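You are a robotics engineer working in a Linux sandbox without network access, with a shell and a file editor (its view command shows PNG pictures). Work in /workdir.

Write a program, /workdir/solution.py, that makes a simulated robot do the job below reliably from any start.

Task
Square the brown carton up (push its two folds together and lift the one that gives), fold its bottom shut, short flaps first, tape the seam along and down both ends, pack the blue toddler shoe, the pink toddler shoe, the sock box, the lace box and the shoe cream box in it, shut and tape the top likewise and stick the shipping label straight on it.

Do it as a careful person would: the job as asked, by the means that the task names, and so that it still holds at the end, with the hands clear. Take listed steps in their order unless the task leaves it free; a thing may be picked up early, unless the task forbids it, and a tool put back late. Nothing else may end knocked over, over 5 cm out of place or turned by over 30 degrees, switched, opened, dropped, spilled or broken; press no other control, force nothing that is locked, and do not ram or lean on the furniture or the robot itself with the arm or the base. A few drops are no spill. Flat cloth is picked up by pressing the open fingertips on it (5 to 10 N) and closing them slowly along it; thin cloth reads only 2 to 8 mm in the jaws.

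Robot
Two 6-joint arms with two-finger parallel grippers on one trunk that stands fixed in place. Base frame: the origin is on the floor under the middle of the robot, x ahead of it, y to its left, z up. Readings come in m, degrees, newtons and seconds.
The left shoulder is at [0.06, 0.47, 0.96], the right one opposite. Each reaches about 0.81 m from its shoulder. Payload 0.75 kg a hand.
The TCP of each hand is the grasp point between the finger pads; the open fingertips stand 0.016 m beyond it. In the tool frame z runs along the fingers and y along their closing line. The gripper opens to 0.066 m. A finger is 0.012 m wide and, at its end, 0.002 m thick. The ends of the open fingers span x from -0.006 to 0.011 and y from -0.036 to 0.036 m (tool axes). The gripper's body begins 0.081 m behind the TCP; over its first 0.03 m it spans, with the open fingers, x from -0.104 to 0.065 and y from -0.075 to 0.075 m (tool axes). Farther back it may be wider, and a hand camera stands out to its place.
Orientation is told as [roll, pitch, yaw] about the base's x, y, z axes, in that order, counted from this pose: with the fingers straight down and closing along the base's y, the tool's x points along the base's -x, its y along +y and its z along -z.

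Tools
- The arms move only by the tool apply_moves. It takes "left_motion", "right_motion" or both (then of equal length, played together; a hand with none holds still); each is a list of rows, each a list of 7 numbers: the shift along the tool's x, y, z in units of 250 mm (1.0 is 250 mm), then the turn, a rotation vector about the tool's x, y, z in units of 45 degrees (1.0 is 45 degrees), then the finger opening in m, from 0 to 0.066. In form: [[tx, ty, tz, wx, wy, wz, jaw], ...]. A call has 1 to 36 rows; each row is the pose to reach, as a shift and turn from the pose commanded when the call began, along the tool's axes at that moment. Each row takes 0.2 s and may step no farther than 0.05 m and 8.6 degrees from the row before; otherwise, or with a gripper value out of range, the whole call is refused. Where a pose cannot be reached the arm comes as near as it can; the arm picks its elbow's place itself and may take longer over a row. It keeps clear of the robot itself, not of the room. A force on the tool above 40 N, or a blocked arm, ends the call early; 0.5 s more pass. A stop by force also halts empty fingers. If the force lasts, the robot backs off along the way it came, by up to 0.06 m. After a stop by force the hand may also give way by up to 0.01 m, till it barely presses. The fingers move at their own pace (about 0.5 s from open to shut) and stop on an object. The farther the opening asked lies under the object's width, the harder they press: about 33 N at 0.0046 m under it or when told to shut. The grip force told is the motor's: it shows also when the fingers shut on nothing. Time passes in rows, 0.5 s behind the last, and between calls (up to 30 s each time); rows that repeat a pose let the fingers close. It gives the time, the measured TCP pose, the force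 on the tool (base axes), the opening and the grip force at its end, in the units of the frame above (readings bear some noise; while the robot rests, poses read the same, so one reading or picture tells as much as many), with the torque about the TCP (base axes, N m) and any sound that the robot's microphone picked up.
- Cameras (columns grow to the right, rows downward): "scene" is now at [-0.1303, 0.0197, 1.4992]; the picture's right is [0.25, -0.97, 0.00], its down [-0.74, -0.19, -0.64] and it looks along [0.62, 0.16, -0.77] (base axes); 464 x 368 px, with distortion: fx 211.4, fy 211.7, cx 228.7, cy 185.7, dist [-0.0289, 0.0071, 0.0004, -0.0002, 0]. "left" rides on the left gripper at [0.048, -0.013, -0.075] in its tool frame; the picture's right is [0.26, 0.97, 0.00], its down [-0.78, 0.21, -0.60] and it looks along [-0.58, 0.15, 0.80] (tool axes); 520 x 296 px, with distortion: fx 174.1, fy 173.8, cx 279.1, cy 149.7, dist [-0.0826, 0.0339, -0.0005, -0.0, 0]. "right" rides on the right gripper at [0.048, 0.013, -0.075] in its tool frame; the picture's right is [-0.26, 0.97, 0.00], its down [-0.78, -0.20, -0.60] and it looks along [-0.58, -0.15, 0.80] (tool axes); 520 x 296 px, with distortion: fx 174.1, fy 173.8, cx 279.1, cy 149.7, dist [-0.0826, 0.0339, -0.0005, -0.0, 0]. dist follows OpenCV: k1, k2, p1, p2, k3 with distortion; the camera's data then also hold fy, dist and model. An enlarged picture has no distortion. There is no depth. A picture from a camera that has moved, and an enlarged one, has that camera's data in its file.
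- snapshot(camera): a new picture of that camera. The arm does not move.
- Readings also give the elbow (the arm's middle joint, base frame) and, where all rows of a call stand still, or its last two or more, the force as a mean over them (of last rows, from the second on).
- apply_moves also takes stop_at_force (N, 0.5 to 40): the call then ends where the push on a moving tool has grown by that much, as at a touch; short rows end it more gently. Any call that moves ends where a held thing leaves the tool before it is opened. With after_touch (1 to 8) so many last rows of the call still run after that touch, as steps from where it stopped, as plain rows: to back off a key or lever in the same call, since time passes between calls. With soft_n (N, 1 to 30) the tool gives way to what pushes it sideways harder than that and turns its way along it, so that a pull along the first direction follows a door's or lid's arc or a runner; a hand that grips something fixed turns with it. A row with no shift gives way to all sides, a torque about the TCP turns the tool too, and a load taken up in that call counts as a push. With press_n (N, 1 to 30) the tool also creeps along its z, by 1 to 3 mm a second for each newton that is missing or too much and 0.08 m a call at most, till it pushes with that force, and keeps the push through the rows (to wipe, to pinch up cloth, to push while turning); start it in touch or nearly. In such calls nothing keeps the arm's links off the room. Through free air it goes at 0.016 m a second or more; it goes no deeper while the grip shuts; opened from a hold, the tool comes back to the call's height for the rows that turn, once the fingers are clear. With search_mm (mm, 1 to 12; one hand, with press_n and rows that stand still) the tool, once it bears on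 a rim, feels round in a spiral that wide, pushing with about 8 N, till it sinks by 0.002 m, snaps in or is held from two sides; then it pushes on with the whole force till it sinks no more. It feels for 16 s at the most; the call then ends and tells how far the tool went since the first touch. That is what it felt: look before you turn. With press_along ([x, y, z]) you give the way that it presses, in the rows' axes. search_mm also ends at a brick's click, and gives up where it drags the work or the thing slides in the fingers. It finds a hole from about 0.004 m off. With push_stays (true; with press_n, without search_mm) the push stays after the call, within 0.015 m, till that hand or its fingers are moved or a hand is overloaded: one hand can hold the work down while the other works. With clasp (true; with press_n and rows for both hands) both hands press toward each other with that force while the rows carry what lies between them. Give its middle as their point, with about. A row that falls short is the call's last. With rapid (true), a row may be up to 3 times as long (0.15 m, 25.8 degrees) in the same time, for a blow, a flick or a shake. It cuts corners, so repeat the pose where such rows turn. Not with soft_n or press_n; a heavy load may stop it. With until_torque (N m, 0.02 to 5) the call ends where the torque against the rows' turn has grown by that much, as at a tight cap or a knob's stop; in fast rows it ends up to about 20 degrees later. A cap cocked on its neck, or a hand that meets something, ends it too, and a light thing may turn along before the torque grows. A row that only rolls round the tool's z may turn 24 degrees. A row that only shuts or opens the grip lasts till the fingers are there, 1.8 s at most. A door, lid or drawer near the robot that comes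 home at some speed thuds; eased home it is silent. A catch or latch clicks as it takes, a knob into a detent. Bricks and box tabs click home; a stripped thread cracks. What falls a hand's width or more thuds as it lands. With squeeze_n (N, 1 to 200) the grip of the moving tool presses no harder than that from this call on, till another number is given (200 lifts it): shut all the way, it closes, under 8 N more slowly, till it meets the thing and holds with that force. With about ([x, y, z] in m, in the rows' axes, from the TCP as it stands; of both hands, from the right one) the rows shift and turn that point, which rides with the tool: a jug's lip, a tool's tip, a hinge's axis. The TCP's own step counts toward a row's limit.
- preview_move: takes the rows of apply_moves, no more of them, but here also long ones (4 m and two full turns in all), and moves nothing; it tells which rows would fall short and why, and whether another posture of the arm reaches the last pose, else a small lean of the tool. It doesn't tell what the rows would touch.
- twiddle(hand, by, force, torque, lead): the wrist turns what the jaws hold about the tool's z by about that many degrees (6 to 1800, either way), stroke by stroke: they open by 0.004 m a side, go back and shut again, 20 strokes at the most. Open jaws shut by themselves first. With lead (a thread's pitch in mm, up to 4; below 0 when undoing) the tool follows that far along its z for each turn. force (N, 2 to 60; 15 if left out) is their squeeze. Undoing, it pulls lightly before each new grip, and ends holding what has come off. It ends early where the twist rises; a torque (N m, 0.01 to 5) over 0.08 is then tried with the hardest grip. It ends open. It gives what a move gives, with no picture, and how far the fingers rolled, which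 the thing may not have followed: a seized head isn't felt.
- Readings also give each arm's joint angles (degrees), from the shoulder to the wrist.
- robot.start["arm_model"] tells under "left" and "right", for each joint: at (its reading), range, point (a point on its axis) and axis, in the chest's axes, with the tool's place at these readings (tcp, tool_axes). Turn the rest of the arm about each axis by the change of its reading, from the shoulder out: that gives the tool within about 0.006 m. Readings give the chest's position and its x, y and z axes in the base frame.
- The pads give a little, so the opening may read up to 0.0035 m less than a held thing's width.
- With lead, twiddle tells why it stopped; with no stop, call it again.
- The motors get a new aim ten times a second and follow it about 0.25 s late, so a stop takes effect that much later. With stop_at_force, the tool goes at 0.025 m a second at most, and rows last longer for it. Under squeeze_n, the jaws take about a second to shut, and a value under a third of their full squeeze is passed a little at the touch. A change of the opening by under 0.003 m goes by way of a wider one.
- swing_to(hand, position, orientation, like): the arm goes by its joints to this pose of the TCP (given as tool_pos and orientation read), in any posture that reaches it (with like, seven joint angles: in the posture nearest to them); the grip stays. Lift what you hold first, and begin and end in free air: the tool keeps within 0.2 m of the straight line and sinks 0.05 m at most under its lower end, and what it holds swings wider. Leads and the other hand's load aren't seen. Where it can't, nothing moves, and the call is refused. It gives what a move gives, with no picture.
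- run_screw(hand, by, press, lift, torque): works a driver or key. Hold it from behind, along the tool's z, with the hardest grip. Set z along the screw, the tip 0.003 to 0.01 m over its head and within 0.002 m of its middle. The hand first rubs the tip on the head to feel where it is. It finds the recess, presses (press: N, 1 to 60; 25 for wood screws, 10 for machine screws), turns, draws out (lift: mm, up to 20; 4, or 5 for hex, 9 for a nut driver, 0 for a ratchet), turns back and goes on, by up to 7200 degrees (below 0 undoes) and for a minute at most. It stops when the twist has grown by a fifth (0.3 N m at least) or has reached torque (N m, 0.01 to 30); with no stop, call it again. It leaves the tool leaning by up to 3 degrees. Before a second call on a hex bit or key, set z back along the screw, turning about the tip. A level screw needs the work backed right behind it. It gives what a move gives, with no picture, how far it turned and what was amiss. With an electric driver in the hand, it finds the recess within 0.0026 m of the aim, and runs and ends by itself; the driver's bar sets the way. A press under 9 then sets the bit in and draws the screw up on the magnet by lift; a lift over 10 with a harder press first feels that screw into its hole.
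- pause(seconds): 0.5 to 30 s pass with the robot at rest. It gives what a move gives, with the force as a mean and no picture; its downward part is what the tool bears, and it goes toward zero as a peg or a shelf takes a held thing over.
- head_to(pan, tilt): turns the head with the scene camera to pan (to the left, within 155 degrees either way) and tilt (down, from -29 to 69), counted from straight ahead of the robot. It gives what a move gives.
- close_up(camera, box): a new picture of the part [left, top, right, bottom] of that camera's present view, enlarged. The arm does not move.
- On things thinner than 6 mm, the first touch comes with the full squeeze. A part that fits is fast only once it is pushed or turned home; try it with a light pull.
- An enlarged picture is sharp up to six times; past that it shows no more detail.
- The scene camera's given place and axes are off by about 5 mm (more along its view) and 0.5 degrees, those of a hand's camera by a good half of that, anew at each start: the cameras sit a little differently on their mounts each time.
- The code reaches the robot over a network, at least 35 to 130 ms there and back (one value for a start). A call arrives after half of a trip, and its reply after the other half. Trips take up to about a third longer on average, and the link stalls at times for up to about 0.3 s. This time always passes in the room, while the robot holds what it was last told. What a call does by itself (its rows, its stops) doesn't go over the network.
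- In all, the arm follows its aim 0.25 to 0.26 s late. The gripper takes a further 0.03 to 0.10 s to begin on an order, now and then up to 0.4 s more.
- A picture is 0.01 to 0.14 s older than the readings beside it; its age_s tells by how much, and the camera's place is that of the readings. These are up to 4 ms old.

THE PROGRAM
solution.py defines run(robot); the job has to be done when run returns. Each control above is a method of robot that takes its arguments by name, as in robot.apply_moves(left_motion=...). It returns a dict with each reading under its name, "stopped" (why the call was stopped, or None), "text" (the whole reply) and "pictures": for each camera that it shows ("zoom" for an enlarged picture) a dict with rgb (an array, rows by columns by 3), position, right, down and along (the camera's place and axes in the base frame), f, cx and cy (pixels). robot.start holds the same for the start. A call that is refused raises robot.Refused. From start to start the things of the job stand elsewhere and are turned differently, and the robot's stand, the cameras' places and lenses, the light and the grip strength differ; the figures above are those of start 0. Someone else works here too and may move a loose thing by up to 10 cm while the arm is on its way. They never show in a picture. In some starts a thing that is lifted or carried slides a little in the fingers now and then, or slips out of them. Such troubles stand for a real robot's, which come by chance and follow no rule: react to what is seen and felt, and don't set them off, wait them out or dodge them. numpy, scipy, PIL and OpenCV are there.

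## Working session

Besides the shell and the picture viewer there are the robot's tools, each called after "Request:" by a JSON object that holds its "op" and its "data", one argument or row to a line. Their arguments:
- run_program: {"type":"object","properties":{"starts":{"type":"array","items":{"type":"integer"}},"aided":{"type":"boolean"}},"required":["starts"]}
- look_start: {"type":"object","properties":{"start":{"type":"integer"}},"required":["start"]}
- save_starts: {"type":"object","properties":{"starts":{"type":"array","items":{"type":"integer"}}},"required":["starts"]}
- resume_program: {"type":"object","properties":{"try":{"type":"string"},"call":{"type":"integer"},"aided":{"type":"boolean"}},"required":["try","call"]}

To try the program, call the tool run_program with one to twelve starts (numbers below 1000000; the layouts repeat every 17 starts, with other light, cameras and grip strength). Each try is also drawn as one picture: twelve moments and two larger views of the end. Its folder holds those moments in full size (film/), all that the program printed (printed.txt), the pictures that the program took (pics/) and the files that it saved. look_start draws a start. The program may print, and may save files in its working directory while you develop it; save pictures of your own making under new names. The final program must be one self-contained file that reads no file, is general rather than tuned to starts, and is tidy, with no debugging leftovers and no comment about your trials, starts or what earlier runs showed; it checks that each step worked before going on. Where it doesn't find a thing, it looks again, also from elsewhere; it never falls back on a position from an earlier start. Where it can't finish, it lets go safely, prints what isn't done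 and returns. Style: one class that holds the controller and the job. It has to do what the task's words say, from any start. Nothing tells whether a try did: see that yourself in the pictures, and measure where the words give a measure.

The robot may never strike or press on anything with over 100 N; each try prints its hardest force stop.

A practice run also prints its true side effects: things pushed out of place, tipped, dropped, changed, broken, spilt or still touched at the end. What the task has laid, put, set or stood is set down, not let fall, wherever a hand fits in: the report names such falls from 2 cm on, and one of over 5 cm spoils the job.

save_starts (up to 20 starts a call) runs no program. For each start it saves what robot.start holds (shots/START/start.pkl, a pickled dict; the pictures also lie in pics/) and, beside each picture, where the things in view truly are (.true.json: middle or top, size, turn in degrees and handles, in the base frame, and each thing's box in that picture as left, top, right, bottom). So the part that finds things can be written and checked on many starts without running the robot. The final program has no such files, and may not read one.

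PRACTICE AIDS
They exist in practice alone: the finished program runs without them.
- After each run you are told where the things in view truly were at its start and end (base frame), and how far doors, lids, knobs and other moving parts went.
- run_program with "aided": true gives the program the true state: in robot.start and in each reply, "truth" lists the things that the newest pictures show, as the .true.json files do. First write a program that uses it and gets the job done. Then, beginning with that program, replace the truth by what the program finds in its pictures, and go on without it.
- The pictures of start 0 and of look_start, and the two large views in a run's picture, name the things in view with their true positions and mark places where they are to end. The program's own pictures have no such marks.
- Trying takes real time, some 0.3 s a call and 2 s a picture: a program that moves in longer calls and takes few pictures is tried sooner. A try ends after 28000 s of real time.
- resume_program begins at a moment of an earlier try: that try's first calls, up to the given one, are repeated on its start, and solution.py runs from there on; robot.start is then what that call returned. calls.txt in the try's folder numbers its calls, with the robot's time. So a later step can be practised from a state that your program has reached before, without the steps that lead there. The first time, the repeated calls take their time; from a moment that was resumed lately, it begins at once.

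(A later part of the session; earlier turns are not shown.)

```bash
cd /workdir; sed -n 1,480p base.py
```

```text
from collections import namedtuple
from itertools import product

import cv2
import numpy as np
from scipy.optimize import least_squares, minimize
from scipy.spatial.transform import Rotation as Rot

X, Y, Z = np.eye(3)
DOWN = np.diag([-1.0, 1.0, -1.0])
HANDS = ("left", "right")
SIDE = {"left": 1, "right": -1}
LIMITS = np.array([[-175, 175], [-104, 70], [2, 178], [-175, 175], [-105, 126], [-175, 175.0]])
STIFFNESS = np.array([72, 300, 250, 70, 110, 20.0])
FRICTION = np.array([0.27, 0.52, 0.52, 0.22, 0.15, 0.38])
SAG = np.array([0, 2.2, 1.8, 5.7, 4.8, 0])
FINGERTIP = np.array([0.0025, 0, 0.016])
TABLE = 0.74
DECK = 0.183, 0.835  # front edge and height of the robot's own deck
SHOULDER = {hand: np.array([0.06, 0.47 * g, 0.96]) for hand, g in SIDE.items()}
# Points on the open hand in tool axes: fingers, rail, hand camera, the housing opposite and the wrist.
HAND = np.array([[x, s * y, z] for s in (1, -1) for x, y, z in (
    (-6, 35, 16), (11, 35, 16), (-13, 42, -6), (15, 42, -6), (-20, 49, -28), (19, 49, -28), (-26, 56, -50), (22, 56, -50),
    (30, 75, -72), (0, 75, -72), (-30, 75, -72), (30, 25, -72), (-30, 25, -72), (60, 22, -64), (60, 22, -85),
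    (-105, 22, -90), (35, 30, -150), (35, 30, -200))]) / 1000

# Where a hand is to be, how wide its jaws are, and the force with which it pushes there.
Pose = namedtuple("Pose", "p axes jaw push twist", defaults=(None, 0 * X, 0 * X))
# A thing's reference point and axes.
Place = namedtuple("Place", "p axes")
# A picture with its camera's place, axes, focal length and centre, and the kind of each pixel.
View = namedtuple("View", "rgb p axes f centre kinds", defaults=(None,))


def vec(*a):
    return np.array(a, float)


def unit(v):
    return np.asarray(v, float) / np.linalg.norm(v)


def turn(axis, degrees):
    return cv2.Rodrigues(unit(axis) * np.radians(degrees))[0]


def angle_between(a, b):
    return np.degrees(np.arccos(np.clip(((a * b).sum() - 1) / 2, -1, 1)))


def cs(degrees):
    return np.cos(np.radians(degrees)), np.sin(np.radians(degrees))


def frame(along, closing):
    """Tool axes with the fingers along one direction, closing as nearly as can be along another."""
    z = unit(along)
    y = unit(closing - z * (closing @ z))
    return np.column_stack([np.cross(y, z), y, z])


def aimed(heading, pitch):
    """Tool axes with the fingers pointing to a heading and down by a pitch, closing level."""
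    return turn(Z, heading) @ turn(Y, pitch - 90) @ DOWN


def tip(point, axes, jaw=None, push=0 * X):
    """The tool pose that puts the fingertips' middle at a point."""
    return Pose(point - 0.016 * axes[:, 2], axes, jaw, push)


def within(place, *point):
    return place.p + place.axes @ point


def forward(hand, q):
    """Tool place, tool axes and each joint's (point, axis) at these joint angles."""
    g = SIDE[hand]
    p, axes, joints = SHOULDER[hand], np.eye(3), []
    links = (0 * X, vec(0.06, 0, 0.3), 0.2 * X, 0.1 * X, 0.1 * X, 0.1 * X)
    for a, axis, link in zip(q - vec(0, 0, 90, 0, 0, 0), (-g * Z, Y, Y, -g * X, Y, -g * X), links):
        joints.append((p, axes @ axis))
        axes = axes @ turn(axis, a)
        p = p + axes @ link
    return p, axes @ turn(Y, -90) @ DOWN, joints


def inverse(hand, p, axes):
    """The two wrist postures that reach a tool pose; none if it is too far."""
    g = SIDE[hand]
    w = p - 0.2 * axes[:, 2] - SHOULDER[hand]
    d = np.linalg.norm(w)
    if not 0.05 < d < 0.604:
        return []
    waist = np.degrees(np.arctan2(w[1], w[0]))
    upper = np.degrees(np.arccos(w[2] / d) - np.arccos((0.0036 + d * d) / (0.6119 * d)))
    fore = upper + 90 - np.degrees(np.arccos((0.1836 - d * d) / 0.18356))
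    wrist = (turn(Z, waist) @ turn(Y, fore)).T @ axes @ DOWN @ turn(Y, 90)
    pitch = np.degrees(np.arccos(np.clip(wrist[0, 0], -1, 1)))
    return [vec(-g * waist, upper - 11.31, fore + 101.31 - upper,
                -g * np.degrees(np.arctan2(s * wrist[1, 0], -s * wrist[2, 0])), s * pitch,
                -g * np.degrees(np.arctan2(s * wrist[0, 1], s * wrist[0, 2]))) for s in (1, -1)]


def margin(q):
    return min((q - LIMITS[:, 0]).min(), (LIMITS[:, 1] - q).min())


def nearest(hand, p, axes, q):
    """The posture for a tool pose that follows on from q, or None."""
    return min(inverse(hand, p, axes), key=lambda s: np.abs(s - q).sum(), default=None)


def eased(hand, pose, pivot=0.016 * Z, most=15):
    """The pose, leaned toward the shoulder about a point of the tool as far as its reach asks for."""
    shoulder, point = SHOULDER[hand], pose.p + pose.axes @ pivot
    for _ in range(2 * most):
        wrist = pose.p - 0.2 * pose.axes[:, 2]
        if np.linalg.norm(wrist - shoulder) < 0.595 and inverse(hand, pose.p, pose.axes)[0][1] < 64:
            break
        axes = turn(np.cross(wrist - point, shoulder - point), 0.5) @ pose.axes
        pose = pose._replace(p=point - axes @ pivot, axes=axes)
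    return pose


def reaching(hand, pose, bend=0):
    """The least twisted posture for a pose, with the wrist bent down (1) or up (-1) if asked; or None."""
    postures = [q for q in inverse(hand, pose.p, pose.axes) if margin(q) > 3 and q[4] * bend >= 0]
    return min(postures, key=lambda q: abs(q[3]) + 0.3 * abs(q[5]), default=None)


def lowest(hand, q):
    p, axes, _ = forward(hand, q)
    return p[2] + (HAND @ axes[2]).min()


def arched(hand, start, end):
    """Nine postures from start to end, with the shoulder raised where the hand would sag."""
    way = np.linspace(start, end, 9)
    for q, height in zip(way[1:-1], np.linspace(lowest(hand, start), lowest(hand, end), 9)[1:]):
        while lowest(hand, q) < height and q[1] > -90:
            q[1] -= 1
    return way


def rows_needed(hand, start, end):
    """How many rows an even turn of the joints from one posture to another takes."""
    pieces = 1 + int(np.abs(end - start).max() / 15)
    tools = [forward(hand, q) for q in np.linspace(start, end, pieces + 1)]
    return int(np.ceil(pieces * max(max(1, np.linalg.norm(b[0] - a[0]) / 0.032, angle_between(a[1], b[1]) / 6.1)
                                    for a, b in zip(tools, tools[1:]))))


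def between(a, b, t):
    """The pose a share t of the straight way from a to b."""
    return Pose(a.p + t * (b.p - a.p), a.axes @ (Rot.from_matrix(a.axes.T @ b.axes) ** t).as_matrix(),
                a.jaw if b.jaw is None else b.jaw, a.push + t * (b.push - a.push), a.twist + t * (b.twist - a.twist))


def lag(hand, q, sense, pose):
    """How far the soft joints, rubbing in this sense, stay behind their orders under this pose's push."""
    p, axes, joints = forward(hand, q)
    lever = vec(*[np.cross(p - 0.12 * axes[:, 2] - point, axis)[2] for point, axis in joints])
    torque = vec(*[axis @ (np.cross(p - point, pose.push) + pose.twist) for point, axis in joints])
    return sense * FRICTION - SAG * lever + np.degrees(torque / STIFFNESS)


def project(view, points):
    local = (points - view.p) @ view.axes
    return view.centre + view.f * local[..., :2] / local[..., 2:]


def at_height(view, pixels, z):
    """Where the rays through these pixels reach a height."""
    rays = np.insert((pixels - view.centre) / view.f, 2, 1, axis=-1) @ view.axes.T
    return view.p + rays * (z - view.p[2]) / rays[..., 2:]


def remounted(view, error):
    """The view of a camera that sits off by this shift (mm) and turn (degrees)."""
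    return view._replace(p=view.p + view.axes @ error[:3] / 1000,
                         axes=view.axes @ Rot.from_rotvec(error[3:], degrees=True).as_matrix())


def opened(mask, size):
    """A mask without the parts that are thinner than size."""
    return cv2.morphologyEx(mask.astype(np.uint8), cv2.MORPH_OPEN, np.ones((size, size))) > 0


def blobs(mask):
    """The pixels of each connected part of a mask, the largest first."""
    count, labels = cv2.connectedComponents(mask.astype(np.uint8))
    order = 1 + np.argsort(-np.bincount(labels.ravel(), minlength=count)[1:])
    return [np.argwhere(labels == i)[:, ::-1] for i in order[:12]]


# Kinds of pixel: ranges of hue, saturation and brightness against the bench. Later ones go first.
KINDS = {
    "hidden": (0, 0, 0, 0, 0, 0), "other": (0, 360, 0, 1, 0, 2), "bench": (0, 360, 0, 0.2, 0.55, 2), "white": (0, 360, 0, 0.2, 1.12, 2),
    "dark": (0, 360, 0, 1, 0, 0.55), "violet": (200, 360, 0.15, 1, 0.25, 2), "blue": (185, 215, 0.15, 0.6, 0.85, 2),
    "pink": (335, 380, 0.15, 0.5, 0.8, 2), "brown": (22, 46, 0.16, 1, 0.2, 2), "tape": (24, 42, 0.54, 1, 0.2, 2),
    "red": (350, 371, 0.48, 1, 0.3, 2), "orange": (11, 25, 0.5, 1, 0.4, 2), "yellow": (44, 68, 0.3, 1, 0.5, 2),
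    "green": (110, 157, 0.3, 1, 0.25, 2)}
# A convex piece of a thing: the kinds of pixel that speak for it, those that say nothing, and its weight.
Part = namedtuple("Part", "corners fitting neutral weight", defaults=("dark", 1))


def kinds(rgb, bench):
    ceiling = min(1.15, 253 / bench.max())
    relative = cv2.GaussianBlur(np.minimum(rgb / bench, ceiling).astype(np.float32), None, 0.6)
    hue, saturation, value = cv2.split(cv2.cvtColor(relative, cv2.COLOR_RGB2HSV))
    value = np.maximum(value, (rgb / bench).mean(axis=2))
    found = np.zeros(hue.shape, np.uint8)
    for i, (h0, h1, s0, s1, v0, v1) in enumerate(KINDS.values()):
        found[((hue - h0) % 360 <= h1 - h0) & (saturation >= s0) & (saturation <= s1) & (value >= v0) & (value <= v1)] = i
    return found


def sorted_out(view, bench):
    """The view with the kinds of its pixels, judged against the bench as this very picture shows it."""
    pixels = np.indices(view.rgb.shape[1::-1]).T
    shown = (at_height(view, pixels, DECK[1])[..., 0] > DECK[0]) | (view.p[0] > 0)
    pale = view.rgb[among("bench white")[kinds(view.rgb, bench)] & shown]
    own = np.median(pale, axis=0) if len(pale) > 20000 else bench
    return view._replace(kinds=shown * kinds(view.rgb, own * np.sqrt(bench.sum() / own.sum())))


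def among(names):
    return np.array([kind in names for kind in KINDS])


def block(xs, ys, zs):
    return np.array(list(product(xs, ys, zs)), float)


def drum(x, y, rx, ry, zs):
    return np.array([(x + rx * c, y + ry * s, z) for c, s in map(cs, range(0, 360, 20)) for z in zs])


def tally(view, parts, place):
    """For each part, drawn over the ones before it, how many pixels of each kind it covers."""
    outlines = [project(view, place.p + part.corners @ place.axes.T) for part in parts]
    every, size = np.vstack(outlines), view.kinds.shape[::-1]
    low = np.clip(every.min(axis=0), 0, np.subtract(size, 1)).astype(int)
    high = np.clip(every.max(axis=0) + 2, low + 1, size).astype(int)
    seen = view.kinds[low[1]:high[1], low[0]:high[0]]
    drawn = np.zeros(seen.shape, np.uint8)
    for i, outline in enumerate(outlines):
        cv2.fillConvexPoly(drawn, cv2.convexHull((16 * (outline - low)).clip(-1e5, 1e5).astype(np.int32)), i + 1, shift=4)
    return cv2.calcHist([drawn, seen.copy()], [0, 1], None, [len(parts), len(KINDS)], [1, len(parts) + 1, 0, len(KINDS)])


def worth(parts):
    return np.array([p.weight * (2.0 * among(p.fitting) + (among(p.neutral + " hidden") & ~among(p.fitting)) - 1) for p in parts])


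def fit(view, model, guesses, doubt=0):
    """The numbers for which model(numbers), parts and their place, fits best; a step of 1 is a small change."""
    values = worth(model(guesses[0])[0])

    def score(x):
        return (tally(view, *model(x)) * values).sum() - np.sum(doubt * x * x)

    def climb(x):
        for step in (8, 3):
            x = minimize(lambda x: -score(x), x, method="Nelder-Mead", options=dict(
                initial_simplex=x + step * np.eye(len(x) + 1, len(x)), xatol=0.2, fatol=50, maxfev=120 * len(x))).x
        return x

    return max(map(climb, sorted(guesses, key=score)[-3:]), key=score)


def likeness(view, parts, place):
    """Of the weighted pixels that the parts cover, the shares that speak for them and against them."""
    counts, values = tally(view, parts, place), worth(parts)
    whole = 1 + counts.sum(axis=1) @ [part.weight for part in parts]
    return (counts * values.clip(0)).sum() / whole, (counts * (-values).clip(0)).sum() / whole


def nudged(place, x):
    """A place shifted on the bench by x[0], x[1] millimetres and turned by x[2] half degrees."""
    return Place(place.p + vec(x[0], x[1], 0) / 1000, turn(Z, x[2] / 2) @ place.axes)


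def shoe(colour):
    sole = np.vstack([drum(-0.05, 0, 0.029, 0.02, [0]), drum(0.026, 0, 0.048, 0.029, [0.002])])
    welt, collar = sole * (0.95, 0.85, 1) + 0.023 * Z, drum(-0.046, 0, 0.028, 0.015, [0.076, 0.079])
    vamp = np.vstack([drum(-0.016, 0, 0.002, 0.007, [0.073]), drum(0.047, 0, 0.02, 0.012, [0.037])])
    return Thing(colour, [
        Part(np.vstack([drum(0, 0, 0.105, 0.05, [0]), drum(-0.04, 0, 0.055, 0.035, [0.09])]), "bench white", "brown", 0.5),
        Part(sole, "dark violet red", "brown"),
        Part(np.vstack([sole + 0.008 * Z, sole + 0.023 * Z]), "white bench", "blue", 0.5),
        Part(np.vstack([welt, vamp]), "dark violet", "white blue"),
        Part(np.vstack([welt[:18], collar]), "dark violet", "white blue pink"),
        Part(collar, colour, "white bench violet", 5),
        Part(drum(-0.046, 0, 0.019, 0.008, [0.079]), "white", "bench " + colour, 1.5)],
        [block([-0.08, 0.08], [-0.03, 0.03], [0, 0.04]), block([-0.08, 0.025], [-0.02, 0.02], [0, 0.083])])


def packet(colour, length, width, height):
    body = block([-length / 2, length / 2], [-width / 2, width / 2], [0, height])
    return Thing(colour, [Part(body, colour, "dark brown tape red other"),
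                          Part(body[1::2] * (0.8, 0.8, 1), colour, " ".join(KINDS))], [body])


def carton(legs, rack, flaps):
    """A carton racked off square by some degrees, its upper flaps folded by these angles, its lower ones open or shut."""
    across, along = turn(Z, rack) @ X * (0.085 + 0.0035 * cs(rack)[0]), (0.1255 + 0.003 * cs(rack)[0]) * Y
    corners = [along - across, along + across, across - along, -across - along]
    pieces = [[corner - depth * Z for corner in corners for depth in (0.001, 0.196 if legs else 0.114)]]
    for a, b, angle, hinge in zip(corners, corners[1:] + corners[:1], flaps, (-0.005, -0.001) * 2):
        flap = turn(a - b, -angle) @ Z * 0.084
        pieces.append([end + hinge * Z + out for end in (a, b) for out in (0, flap)])
    return [Part(np.array(piece), "brown tape", "dark violet orange") for piece in pieces]


def lying(fold, rack):
    """The place of a carton that lies on a long wall, bottom to the robot, from that of its left fold."""
    c, s = cs(rack)
    return Place(within(fold, -0.0573, 0.085 * s - 0.127, 0.002 + 0.0865 * c), fold.axes @ turn(Y, -90))


def gap(points, place, body):
    """How far the nearest of some points keeps off a block that stands at a place."""
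    local = (points - place.p) @ place.axes
    return np.maximum(body[0] - local, local - body[-1]).max(axis=1).min()


def footprint(place, body, rim=0):
    spans = [np.linspace(body[0, i] - rim, body[-1, i] + rim, 9) for i in (0, 1)]
    return place.p + block(*spans, [0]) @ place.axes.T


# What to look for: a telling colour, the parts, the blocks that it fills, the height of its place, the width of a
# close-up, the area where it can be and how far it can be turned. A good's x runs along its length.
Thing = namedtuple("Thing", "colour parts bodies height field area turned",
                   defaults=((), TABLE, 0.3, ((0.15, -0.75), (0.68, 0.3)), 180))
GOODS = {"blue shoe": shoe("blue"), "pink shoe": shoe("pink"), "sock box": packet("orange", 0.08, 0.048, 0.032),
         "lace box": packet("yellow", 0.07, 0.04, 0.024), "shoe cream box": packet("green", 0.06, 0.042, 0.034)}
FLAT = [Part(block([-0.139, 0.139], [-0.422, 0], [0.004, 0.011]), "brown", "dark violet")]
LABEL = [Part(block([-0.057, 0.057], [-0.038, 0.038], [0]), "white", "bench", 3)]
FEEDER = [Part(block([-0.05, 0.1], [-0.08, 0.08], [-0.075, 0]), "bench white", "brown", 0.5),
          Part(block([-0.033, 0.085], [-0.06, 0.06], [-0.075, 0]), "dark violet", "")] + LABEL
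GUN = [Part(np.vstack([drum(0.141, -0.05, 0.012, 0.012, [-0.024, 0.024]), block([0.082], [0.036], [-0.024, 0.024])]),
            "tape", "dark brown violet bench", 0),
       Part(drum(0.035, 0.011, 0.054, 0.054, [-0.024, 0.024]), "tape", "dark brown red orange violet"),
       Part(drum(0.035, 0.011, 0.037, 0.037, [0.026]), "red", "dark orange violet"),
       Part(block([-0.153, -0.033], [-0.03, -0.006], [-0.016, 0.016]), "red", "dark orange pink violet")]
THINGS = {**GOODS,
          "flat carton": Thing("brown", FLAT, field=0.7, area=((0.2, -0.2), (0.65, 0.55)), turned=60),
          "tape gun": Thing("red", GUN, height=0.769, field=0.45, area=((0.15, 0.2), (0.75, 0.85))),
          "label": Thing("white", FEEDER, height=0.815, area=((0.45, 0.1), (0.9, 0.6)), turned=70)}
# Where the carton stands while its bottom is taped, while it is packed and while its top is taped.
UPENDED = Place(vec(0.35, 0.085, 0.938), turn(Z, -44))
PACKING = Place(vec(0.355, 0.02, 0.855), turn(Z, -31))
CLOSING = Place(vec(0.405, 0.075, 0.855), turn(Z, -37))
# The tape gun's axes run to its nose, toward its roll and out of the side that lies up.
GUN_GRIP = vec(-0.05, -0.018, -0.01)
GUN_ROLLER = vec(0.141, -0.05, 0)
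GUN_SLANT = turn(Y, -30) @ turn(Z, 180) @ DOWN
GUN_WEIGHT = 3.5 * Z


def bench_colour(view):
    u, v = project(view, block(np.arange(0.3, 0.6, 0.01), np.arange(-0.25, 0.55, 0.01), [TABLE])).astype(int).T
    colours = view.rgb[v, u] + 1.0
    return np.median(colours[colours[:, 2] >= np.percentile(colours[:, 2], 60)], axis=0)


def follow(view, parts, place):
    """The place near a known one where the parts fit best."""
    return nudged(place, fit(view, lambda x: (parts, nudged(place, x)), [np.zeros(3)]))


def search(view, thing, area):
    """The best place for a thing, tried about the pixels of its colour within an area of the bench; or None."""
    mark = [part for part in thing.parts if part.fitting == thing.colour][0].corners.mean(axis=0)
    points = at_height(view, np.argwhere(among(thing.colour)[view.kinds])[:, ::-1], thing.height + mark[2])
    points = points[((points[:, :2] > area[0]) & (points[:, :2] < area[1])).all(axis=1)]
    if len(points) < 8:
        return None
    chance, origin = np.random.default_rng(0), Place(thing.height * Z, np.eye(3))
    guesses = [np.r_[1000 * (point - turn(Z, yaw) @ mark)[:2], 2 * yaw]
               for point, yaw in zip(chance.choice(points, 1500), thing.turned * chance.uniform(-1, 1, 1500))]
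    return nudged(origin, fit(view, lambda x: (thing.parts, nudged(origin, x)), guesses))


def convincing(view, parts, place):
    agreeing, against = likeness(view, parts, place)
    return agreeing > 0.08 and against < 0.6 * agreeing


def heading(place):
    return np.degrees(np.arctan2(place.axes[1, 0], place.axes[0, 0]))


def partway(a, b, t):
    return Place(*between(Pose(*a), Pose(*b), t)[:2])


def together(steps):
    """Each hand's way, from a list of the poses of both."""
    return {h: [step[h] for step in steps] for h in steps[0]}


def demand(condition, complaint):
    if not condition:
        raise RuntimeError(complaint)


class Packer:
    def __init__(self, robot):
        self.robot = robot
        self.reading = robot.start
        self.offset = {h: np.zeros(6) for h in HANDS}
        self.mount = np.zeros(6)
        self.scene = self.view(robot.start["pictures"]["scene"])
        self.sent = {h: self.as_read(h) for h in HANDS}
        self.aim = {h: Pose(*self.measured(h), 0.066) for h in HANDS}
        self.sense = {h: np.zeros(6) for h in HANDS}
        self.drift = {h: np.zeros(6) for h in HANDS}
        self.bench = self.box = self.held = self.gun_home = None
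        self.places = {}

    # ---- arms ----

    def call(self, name, **arguments):
        reply = getattr(self.robot, name)(**arguments)
        if "left_tool_pos" in reply:
            self.reading = reply
        return reply

    def as_read(self, hand):
        axes = Rot.from_euler("xyz", self.reading[hand + "_orientation"], degrees=True).as_matrix()
        return np.array(self.reading[hand + "_tool_pos"]), axes @ DOWN

    def joints(self, hand):
        return np.delete(self.reading[hand + "_joint angles"], 2) + self.offset[hand]

    def measured(self, hand):
        return forward(hand, self.joints(hand))[:2]

    def force(self, hand):
        return np.array(self.reading[hand + "_wrist_force"])

    def width(self, hand):
        return self.reading[hand + "_gripper_width"]

    def order(self, hand, q, sense, pose):
        """The tool pose to ask for so that the joints truly come to rest at q."""
        return forward(hand, q - self.offset[hand] - self.drift[hand] + lag(hand, q, sense, pose))[:2]

    def settle(self, *hands):
        """Let hands that touch nothing come to rest, and learn how far off their aim they do."""
        self.call("pause", seconds=0.6)
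        for h in hands:
            miss = self.joints(h) - self.posture(h)
            if np.abs(miss).max() < 5:
                self.drift[h] = self.drift[h] + 0.7 * miss

    def hindrance(self, reply, hands):
        """Why a motion was cut short, if it was; the hands then go on from where they are."""
        reason = reply["stopped"] or next((key for key in reply if "out of reach" in key), None)
        if reason:
            for h in HANDS if reply["stopped"] else hands:
                self.sent[h] = self.as_read(h)
                self.aim[h] = Pose(*self.measured(h), self.aim[h].jaw)
        return reason

    def posture(self, hand):
        """The joint angles that the hand is aimed at."""
        q = nearest(hand, *self.aim[hand][:2], self.joints(hand))
        return self.joints(hand) if q is None else q

    def swing(self, bend=0, **poses):
        """Take hands by their joints to poses in free air."""
        poses = {h: eased(h, pose) for h, pose in poses.items()}
        ends = {h: reaching(h, pose, bend) for h, pose in poses.items()}
        demand(all(q is not None for q in ends.values()), "a place is out of the arm's reach")
        for _ in range(3):
```

```bash
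cd /workdir; sed -n 480,830p base.py
```

```text
        for _ in range(3):
            reason = self.play({h: [(between(self.aim[h], pose, i / 8), q)
                                    for i, q in enumerate(arched(h, self.posture(h), ends[h]))] for h, pose in poses.items()})
            if not reason or self.reading["stopped"]:
                break
        demand(not reason, reason)
        self.settle(*poses)

    def move(self, left=None, right=None, step=0.025, spin=6.0, hold=0, **options):
        """Take one or both hands along straight lines through their poses."""
        corners = {h: w if isinstance(w, list) else [w] for h, w in zip(HANDS, (left, right)) if w is not None}
        ways = {h: [(self.aim[h], self.posture(h))] for h in corners}
        for i in range(max(map(len, corners.values()))):
            legs = {h: (ways[h][-1][0], w[min(i, len(w) - 1)]) for h, w in corners.items()}
            count = max(max(np.linalg.norm(b.p - a.p) / step, angle_between(a.axes, b.axes) / spin,
                            np.linalg.norm(b.push - a.push) / 3) for a, b in legs.values())
            for h, (a, b) in legs.items():
                for t in np.linspace(0, 1, int(count) + 2)[1:]:
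                    pose = eased(h, between(a, b, t))
                    q = nearest(h, pose.p, pose.axes, ways[h][-1][1])
                    demand(q is not None and margin(q) > 3, f"the {h} arm cannot follow its way {pose.p} {q}")
                    ways[h].append((pose, q))
        reason = self.play({h: way + way[-1:] * hold for h, way in ways.items()}, **options)
        demand(not reason or "stop_at_force" in options, reason)

    def play(self, ways, **options):
        """Run through lists of (pose, joint angles) together, in rows that are short enough."""
        orders, sense = {h: [] for h in ways}, dict(self.sense)
        for i in range(1, len(next(iter(ways.values())))):
            count = max(rows_needed(h, way[i - 1][1], way[i][1]) for h, way in ways.items())
            for h, way in ways.items():
                (a, qa), (b, qb) = way[i - 1:i + 1]
                for t in np.arange(1, count + 1) / count:
                    pose, sense[h] = between(a, b, t), np.clip(sense[h] + (qb - qa) / count / 0.15, -1, 1)
                    orders[h].append((pose, self.order(h, qa + t * (qb - qa), sense[h], pose), sense[h]))
        for first in range(0, max(map(len, orders.values())), 36):
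            motions = {}
            for h in ways:
                p0, axes0 = self.sent[h]
                motions[h + "_motion"] = [
                    np.r_[axes0.T @ (p - p0) / 0.25, Rot.from_matrix(axes0.T @ axes).as_rotvec(degrees=True) / 45,
                          pose.jaw].tolist() for pose, (p, axes), _ in orders[h][first:first + 36]]
                self.aim[h], self.sent[h], self.sense[h] = orders[h][first:first + 36][-1]
            reason = self.hindrance(self.call("apply_moves", **motions, **options), ways)
            if reason:
                return reason
        return None

    def grip(self, hand, jaw, **options):
        self.move(**{hand: self.aim[hand]._replace(jaw=jaw)}, **options)

    def shifted(self, hand, shift, **changes):
        return self.aim[hand]._replace(p=self.aim[hand].p + shift, **changes)

    def park(self, *hands):
        """Raise the hands out of the camera's view of the bench."""
        self.swing(**{h: Pose(vec(0.32, 0.4 * SIDE[h], 1.24), aimed(-15 * SIDE[h], 50)) for h in hands})

    # ---- camera ----

    def view(self, picture):
        axes = Rot.from_matrix(np.column_stack([picture[k] for k in ("right", "down", "along")])).as_matrix()
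        return View(picture["rgb"], vec(*picture["position"]), axes, picture["f"], vec(picture["cx"], picture["cy"]))

    def look(self, point, width):
        """A close-up by the scene camera of a field that wide around a point."""
        size = vec(*self.scene.rgb.shape[1::-1])
        half = size / 2 * min(1, width * self.scene.f / ((point - self.scene.p) @ self.scene.axes[:, 2]) / size[0])
        middle = np.clip(project(self.scene, point), half, size - half)
        box = np.r_[middle - half, middle + half].round().astype(int).tolist()
        view = remounted(self.view(self.call("close_up", camera="scene", box=box)["pictures"]["zoom"]), self.mount)
        return view if self.bench is None else sorted_out(view, self.bench)

    def glance(self, hand):
        """What the camera on a hand shows."""
        box = [0, 0, *self.robot.start["pictures"][hand]["rgb"].shape[1::-1]]
        view = self.view(self.call("close_up", camera=hand, box=box)["pictures"]["zoom"])
        (read, read_axes), (p, axes) = self.as_read(hand), self.measured(hand)
        view = view._replace(p=p + axes @ read_axes.T @ (view.p - read), axes=axes @ read_axes.T @ view.axes)
        paleness = view.rgb.min(axis=2)
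        return sorted_out(view, np.median(view.rgb[paleness >= np.percentile(paleness, 65)], axis=0) + 1)

    def fingertip(self, hand):
        """A close-up of the shut fingers and the pixel of their tip."""
        p, axes = self.measured(hand)
        view = self.look(p, 0.22)
        root, end = project(view, p + vec(0 * X, FINGERTIP * Z) @ axes.T)
        grey = cv2.medianBlur(view.rgb.max(axis=2), 3)
        near = cv2.circle(np.zeros_like(grey), end.astype(int), 90, 1, -1) > 0
        finger = blobs(opened(near & (grey <= np.percentile(grey[near], [2, 75]).mean()), 5))[0]
        reach = finger @ unit(end - root)
        last = reach > reach.max() - 12
        return view, finger[last].mean(axis=0) + (reach.max() - reach[last].mean()) * unit(end - root)

    def show_fingertips(self, hand, room):
        """Show the shut fingers to the camera over plain parts of the bench, in many postures."""
        grey = cv2.GaussianBlur(np.log(room.rgb.max(axis=2) + 5.0), None, 0.8)
        plain = (np.hypot(*np.gradient(grey)) < 0.07) & (grey > np.percentile(grey, 90) - 0.45)
        clearance = cv2.distanceTransform(plain.astype(np.uint8), cv2.DIST_L2, 3)
        chance, g, sightings = np.random.default_rng(0), SIDE[hand], []
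        low, high = vec(0.25, -0.2, 0.88, -30, 20, -50), vec(0.55, 0.42, 1.12, 150, 105, 50)
        for draw in low + (high - low) * chance.beta(0.5, 0.5, (20000, 6)):
            p, axes = draw[:3] * (1, g, 1), aimed(-g * draw[3], draw[4]) @ turn(Z, draw[5])
            u, v = project(room, p + axes @ FINGERTIP).astype(int)
            ground = at_height(room, vec(u, v), TABLE)
            if ground[0] > 0.66 or abs(ground[1]) > 0.6 or clearance[v, u] < 8 or unit(p - room.p) @ axes[:, 2] > 0.7:
                continue
            q = reaching(hand, Pose(p, axes))
            if q is None or lowest(hand, q) < 0.86 or abs(q[4]) < 15 or g * (p - 0.2 * axes[:, 2])[1] > 0.48:
                continue
            try:
                self.swing(**{hand: Pose(p, axes, 0)})
                sightings.append((hand, self.joints(hand), *self.fingertip(hand)))
            except IndexError:
                continue
            if len(sightings) == 24:
                break
        self.park(hand)
        return sightings

    def calibrate(self):
        """Find how the camera is mounted and how far each joint's reading is off."""
        self.park(*HANDS)
        self.call("head_to", pan=3, tilt=50)
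        self.scene = self.view(self.call("snapshot", camera="scene")["pictures"]["scene"])
        room = self.look(vec(0.4, 0, TABLE), 9)
        sightings = [s for hand in HANDS for s in self.show_fingertips(hand, room)]

        def unpack(x):
            return x[:6], {"left": np.r_[x[6:11], 0], "right": np.r_[x[11:16], 0]}, FINGERTIP + x[16:] / 1000

        def misses(x):
            mount, offset, fingertip = unpack(x)
            errors = [x / np.r_[5, 5, 8, [0.5] * 3, [1.5, 1, 1, 3, 3] * 2, [2] * 3]]
            for hand, q, view, pixel in sightings:
                p, axes, _ = forward(hand, q + offset[hand])
                seen = project(remounted(view, mount), p + axes @ fingertip)
                errors.append((seen - pixel) * 1000 * np.linalg.norm(p - view.p) / view.f)
            return np.concatenate(errors)

        rough = least_squares(misses, np.zeros(19), loss="soft_l1")
        self.mount, self.offset, _ = unpack(least_squares(misses, rough.x, loss="cauchy", f_scale=2).x)
        self.scene, self.bench = remounted(self.scene, self.mount), bench_colour(room)
        self.aim = {h: Pose(*self.measured(h), self.aim[h].jaw) for h in HANDS}

    # ---- finding ----

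    def outlooks(self, name):
        """Views that may show a thing: where it was last, its part of the bench, and from the hands above that."""
        (_, right), (_, left) = THINGS[name].area
        if name in self.places:
            yield self.look(self.places[name].p, THINGS[name].field + 0.2)
            self.park(*[h for h in HANDS if not self.aim[h].push.any()])
        for width in (0.8, 0.5):
            for y in np.linspace(right + width / 3, left - width / 3, int(2 * (left - right) / width) + 1):
                yield self.look(vec(np.mean(THINGS[name].area, axis=0)[0], y, TABLE), width)
        for y in np.clip(np.linspace(right, left, 5)[1:-1], -0.5, 0.45):
            hand = HANDS[int(y < 0)]
            if not self.aim[hand].push.any():
                self.swing(**{hand: Pose(vec(0.3, y, 1.06), aimed(0, 110))})
                view = self.glance(hand)
                self.park(hand)
                yield view

    def find(self, name):
        thing = THINGS[name]
        for view in self.outlooks(name):
            place = search(view, thing, thing.area)
            if place and view.p[0] < 0:
                middle = within(place, *thing.parts[-1].corners.mean(axis=0)) if thing.field > 0.5 else place.p
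                view = self.look(middle, thing.field)
                place = search(view, thing, middle[:2] + thing.field * vec([-0.3], [0.3]))
            if place and convincing(view, thing.parts, place):
                self.places[name] = place
                return place
        raise RuntimeError(f"the {name} is nowhere to be seen")

    def find_tube(self):
        """The left fold of the lying carton, and by how much it is racked."""
        last = self.places["flat carton"]
        view = self.look(within(last, 0, -0.17, 0.06), 0.75)

        def model(x):
            return carton(True, x[3], [0] * 4), lying(nudged(last, x), x[3])

        x = fit(view, model, [vec(0, y, 0, rack) for y in (-50, 0, 50) for rack in (-85, -60, -40, -10)])
        demand(convincing(view, *model(x)), "the carton is not where it was laid")
        self.places["flat carton"] = nudged(last, x)
        return nudged(last, x), x[3]

    def find_box(self, folded):
        """Look where the standing carton has got to; its upper flaps should be folded by about this angle."""
        last, legs = self.box, self.box.p[2] > 0.9
        view = self.look(last.p - 0.04 * Z, 0.6)

        def model(x):
            return carton(legs, (-2 if legs else 2) + x[3] / 2, folded + 2 * x[4:]), nudged(last, x)

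        guesses = [np.r_[shift, np.zeros(5)] for shift in block(*[[-50, 0, 50]] * 3)]
        x = fit(view, model, guesses, np.r_[0, 0, 0, 1 + folded, np.ones(4)])
        agreeing, against = likeness(view, *model(x))
        demand(agreeing > 0.5 and against < 0.1, "the carton does not stand as it should")
        self.box = nudged(last, x)
        return self.box

    def unmoved(self, hand, name):
        """Check from just above that a thing still lies where the hand is about to take it."""
        view, last = self.glance(hand), self.places[name]
        place = follow(view, THINGS[name].parts, last)
        self.note_glance(name, view, place)

    # ---- goods ----

    def clearance(self, points, name):
        """How far points keep off the deck and off all goods on the bench but one."""
        return min([np.maximum(points[:, 0] - DECK[0], points[:, 2] - DECK[1]).min() - 0.012] +
                   [gap(points, place, body) for other, place in self.places.items() if other != name
                    for body in THINGS[other].bodies])

    def holding(self, name, place, hold, up=0, jaw=None):
        """The right hand's pose on a good, for a hold of (heading, pitch, roll) in the good's axes."""
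        point = vec(-0.02, 0, 0.018) if name.endswith("shoe") else vec(-0.008 * cs(hold[0])[0], 0, 0.008)
        point[2] += up + 0.025 * abs(cs(hold[2])[1])
        return tip(within(place, *point), place.axes @ turn(X, hold[2]) @ aimed(*hold[:2]), jaw)

    def awkwardness(self, name, place, hold):
        """How far a hold is from the one that suits packing, with a surcharge for a tight fit; inf out of reach."""
        pose = self.holding(name, place, hold)
        low, high = (reaching("right", self.holding(name, place, hold, up)) for up in (0, 0.14))
        if low is None or high is None or np.abs(low - high).max() > 60 or min(margin(low), margin(high), low[4]) < 9:
            return np.inf
        tight = max(0, 0.008 - self.clearance(pose.p + HAND @ pose.axes.T, name))
        return abs(hold[1] - (92 if name.endswith("shoe") else 70)) + 1.3 * abs(hold[2]) + 2500 * tight

    def best_hold(self, name, place):
        holds = product((0, 180), range(50, 125, 10), range(-30, 31, 10))
        cost, hold = min((self.awkwardness(name, place, h) + name.endswith("shoe") * h[0] / 7, h) for h in holds)
        demand(cost < np.inf, f"the {name} is out of reach")
        return cost, hold

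    def pick(self, name):
        place = self.places[name]
        hold = self.best_hold(name, place)[1]
        self.swing(right=self.holding(name, place, hold, 0.14, 0.066))
        self.move(right=self.holding(name, place, hold, 0.085))
        self.settle("right")
        self.unmoved("right", name)
        self.move(right=self.holding(name, place, hold), step=0.012)
        self.grip("right", 0)
        self.move(right=self.holding(name, place, hold, 0.13), step=0.015)
        demand(self.width("right") > 0.015, f"the {name} is not in the fingers")
        return hold

    def work_room(self):
        """The blocks of bench that the carton and the hands need before the goods are packed."""
        flat = self.places["flat carton"]
        return [(flat, block([-0.15, 0.15], [-0.44, 0.3], [-1, 1])), (flat, block([-0.09, 0.09], [-0.55, 0], [-1, 1])),
                (self.racking_place(), block([-0.16, 0.16], [-0.29, 0.3], [-1, 1])),
                (PACKING, block([-0.11, 0.11], [-0.15, 0.15], [-1, 1])),
                (PACKING, block([-0.05, 0.05], [-0.25, 0], [-0.06, 1]))]

    def in_the_way(self, name, place):
        points = np.vstack([footprint(place, body) + body[-1, 2] * Z for body in GOODS[name].bodies])
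        return -min(gap(points, *room) for room in self.work_room())

    def free_place(self, name, hold):
        """A bare place on the bench, out of the way, where a good can be set down and taken again."""
        view, body = self.look(vec(0.42, -0.3, TABLE), 0.9), GOODS[name].bodies[0]
        bare = among("bench white")[view.kinds].astype(np.uint8)
        for other in GOODS.keys() & self.places.keys():
            outline = np.vstack([footprint(self.places[other], b, 0.012) + z * Z for b in GOODS[other].bodies for z in b[:2, 2]])
            cv2.fillConvexPoly(bare, cv2.convexHull(project(view, outline).astype(np.int32)), 1)
        bare, choices = np.pad(~opened(bare == 0, 7), (0, 1)), []
        for x, y, yaw in np.random.default_rng(0).uniform((0.26, -0.55, -180), (0.6, 0, 180), (4000, 3)):
            place = Place(vec(x, y, TABLE), turn(Z, yaw))
            rim = footprint(place, body, 0.015)
            u, v = np.clip(project(view, rim), -1, view.kinds.shape[::-1]).astype(int).T
            if bare[v, u].all() and rim[:, 0].max() < 0.64 and self.in_the_way(name, place) < -0.01:
                room = min(0.05, self.clearance(footprint(place, body) + 0.02 * Z, name))
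                again = (hold[0] * name.endswith("box"), 90 if name.endswith("shoe") else 70, 0)
                cost = self.awkwardness(name, place, (*hold[:2], 0)) + self.awkwardness(name, place, again)
                choices.append((cost + 300 * (room < 0.015) - 400 * room - 60 * np.linalg.norm(place.p - PACKING.p), place))
        cost, place = min(choices, key=lambda choice: choice[0], default=(np.inf, None))
        demand(cost < np.inf, f"there is no room for the {name}")
        return place

    def put_aside(self, name):
        goal = self.free_place(name, self.best_hold(name, self.places[name])[1])
        hold = (*self.pick(name)[:2], 0)
        self.swing(right=self.holding(name, goal, hold, 0.13))
        self.move(right=self.holding(name, goal, hold, 0.002), step=0.012)
        self.grip("right", 0.066)
        self.move(right=self.holding(name, goal, hold, 0.13))
        self.places[name] = goal
        self.park("right")

    def make_room(self):
        self.gun_home = self.find("tape gun")
        for _ in range(9):
            self.find("flat carton")
            crowding = [name for name in GOODS if self.in_the_way(name, self.find(name)) > 0]
            if not crowding:
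                return
            self.put_aside(min(crowding, key=lambda name: self.best_hold(name, self.places[name])[0] - 30 * name.endswith("shoe")))
        raise RuntimeError("the goods are still in the way")

    def pack(self, name, roll):
        """Lay a shoe heel first at the near end, or a box at the far end, with the hand rolled toward one side."""
        for other in list(GOODS)[list(GOODS).index(name):]:
            self.find(other)
        is_shoe = name.endswith("shoe")
        cost, hold = self.best_hold(name, self.places[name])
        if cost > 25 or is_shoe and hold[0]:
            self.put_aside(name)
            self.find(name)
        hold = self.pick(name)
        self.swing(right=tip(vec(0.38, -0.28, 1.0), aimed(30, 85)))
        box = self.find_box(0)
        axes = box.axes @ turn(Y, -roll) @ aimed(90, np.clip(hold[1], 88, 100) if is_shoe else 67)
        (c, s), side = cs(roll), 0.098 * (box.axes.T @ axes)[0, 2]
        y, z = (-0.058, 0.018 * c + 0.027 * abs(s)) if is_shoe else (0.073, 0.008 * c + 0.024 * abs(s))
        above = tip(within(box, side, y + (0.015 if is_shoe else -0.03), 0.135), axes)
        self.move(right=above)
        self.settle("right")
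        self.move(right=tip(within(box, side, y + (0.005 if is_shoe else -0.008), z - 0.06), axes), step=0.014)
        self.move(right=tip(within(box, side, y, z - 0.105), axes), step=0.005, stop_at_force=16)
        self.note("in")
        self.grip("right", min(0.066, self.width("right") + 0.012))
        self.move(right=above, step=0.015)
        self.park("right")
        del self.places[name]

    # ---- carton ----
    # A standing carton's place is the middle of its shut top; y runs along the seam, away from the right arm.

    def racking_place(self):
        """Where the left fold is to lie while the carton is squared, clear of the tape gun."""
        return Place(vec(0.39, np.clip(self.gun_home.p[1] - 0.26, 0.1, 0.22), TABLE), np.eye(3))

    def on_folds(self, fold, angle, force=0, out=0, up=0):
        """The fingertips on both folds, with the short walls raised by an angle; past square the left fold is lifted."""
        (c, s), tilt, pitch = cs(angle), turn(X, max(0, angle - 93) / 2), min(80, 128 - angle)
        left = tilt @ (0, 0.264 + out, 0.01 * cs(pitch)[0] - 0.001)
        right = tilt @ (0, -0.169 * c - out, 0.004 + 0.162 * s)
        edge = vec(np.clip(0.3 - within(fold, 0, -0.427, 0)[0], 0, 0.028), -0.258, up)
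        return {"left": tip(within(fold, *edge + left), fold.axes @ tilt @ aimed(-90, pitch), 0.044,
                            force * fold.axes @ (0, -0.85, -0.17)),
                "right": tip(within(fold, *edge + right), fold.axes @ aimed(90, 60), 0.044,
                             force * fold.axes @ unit(left - right))}

    def square_up(self):
```

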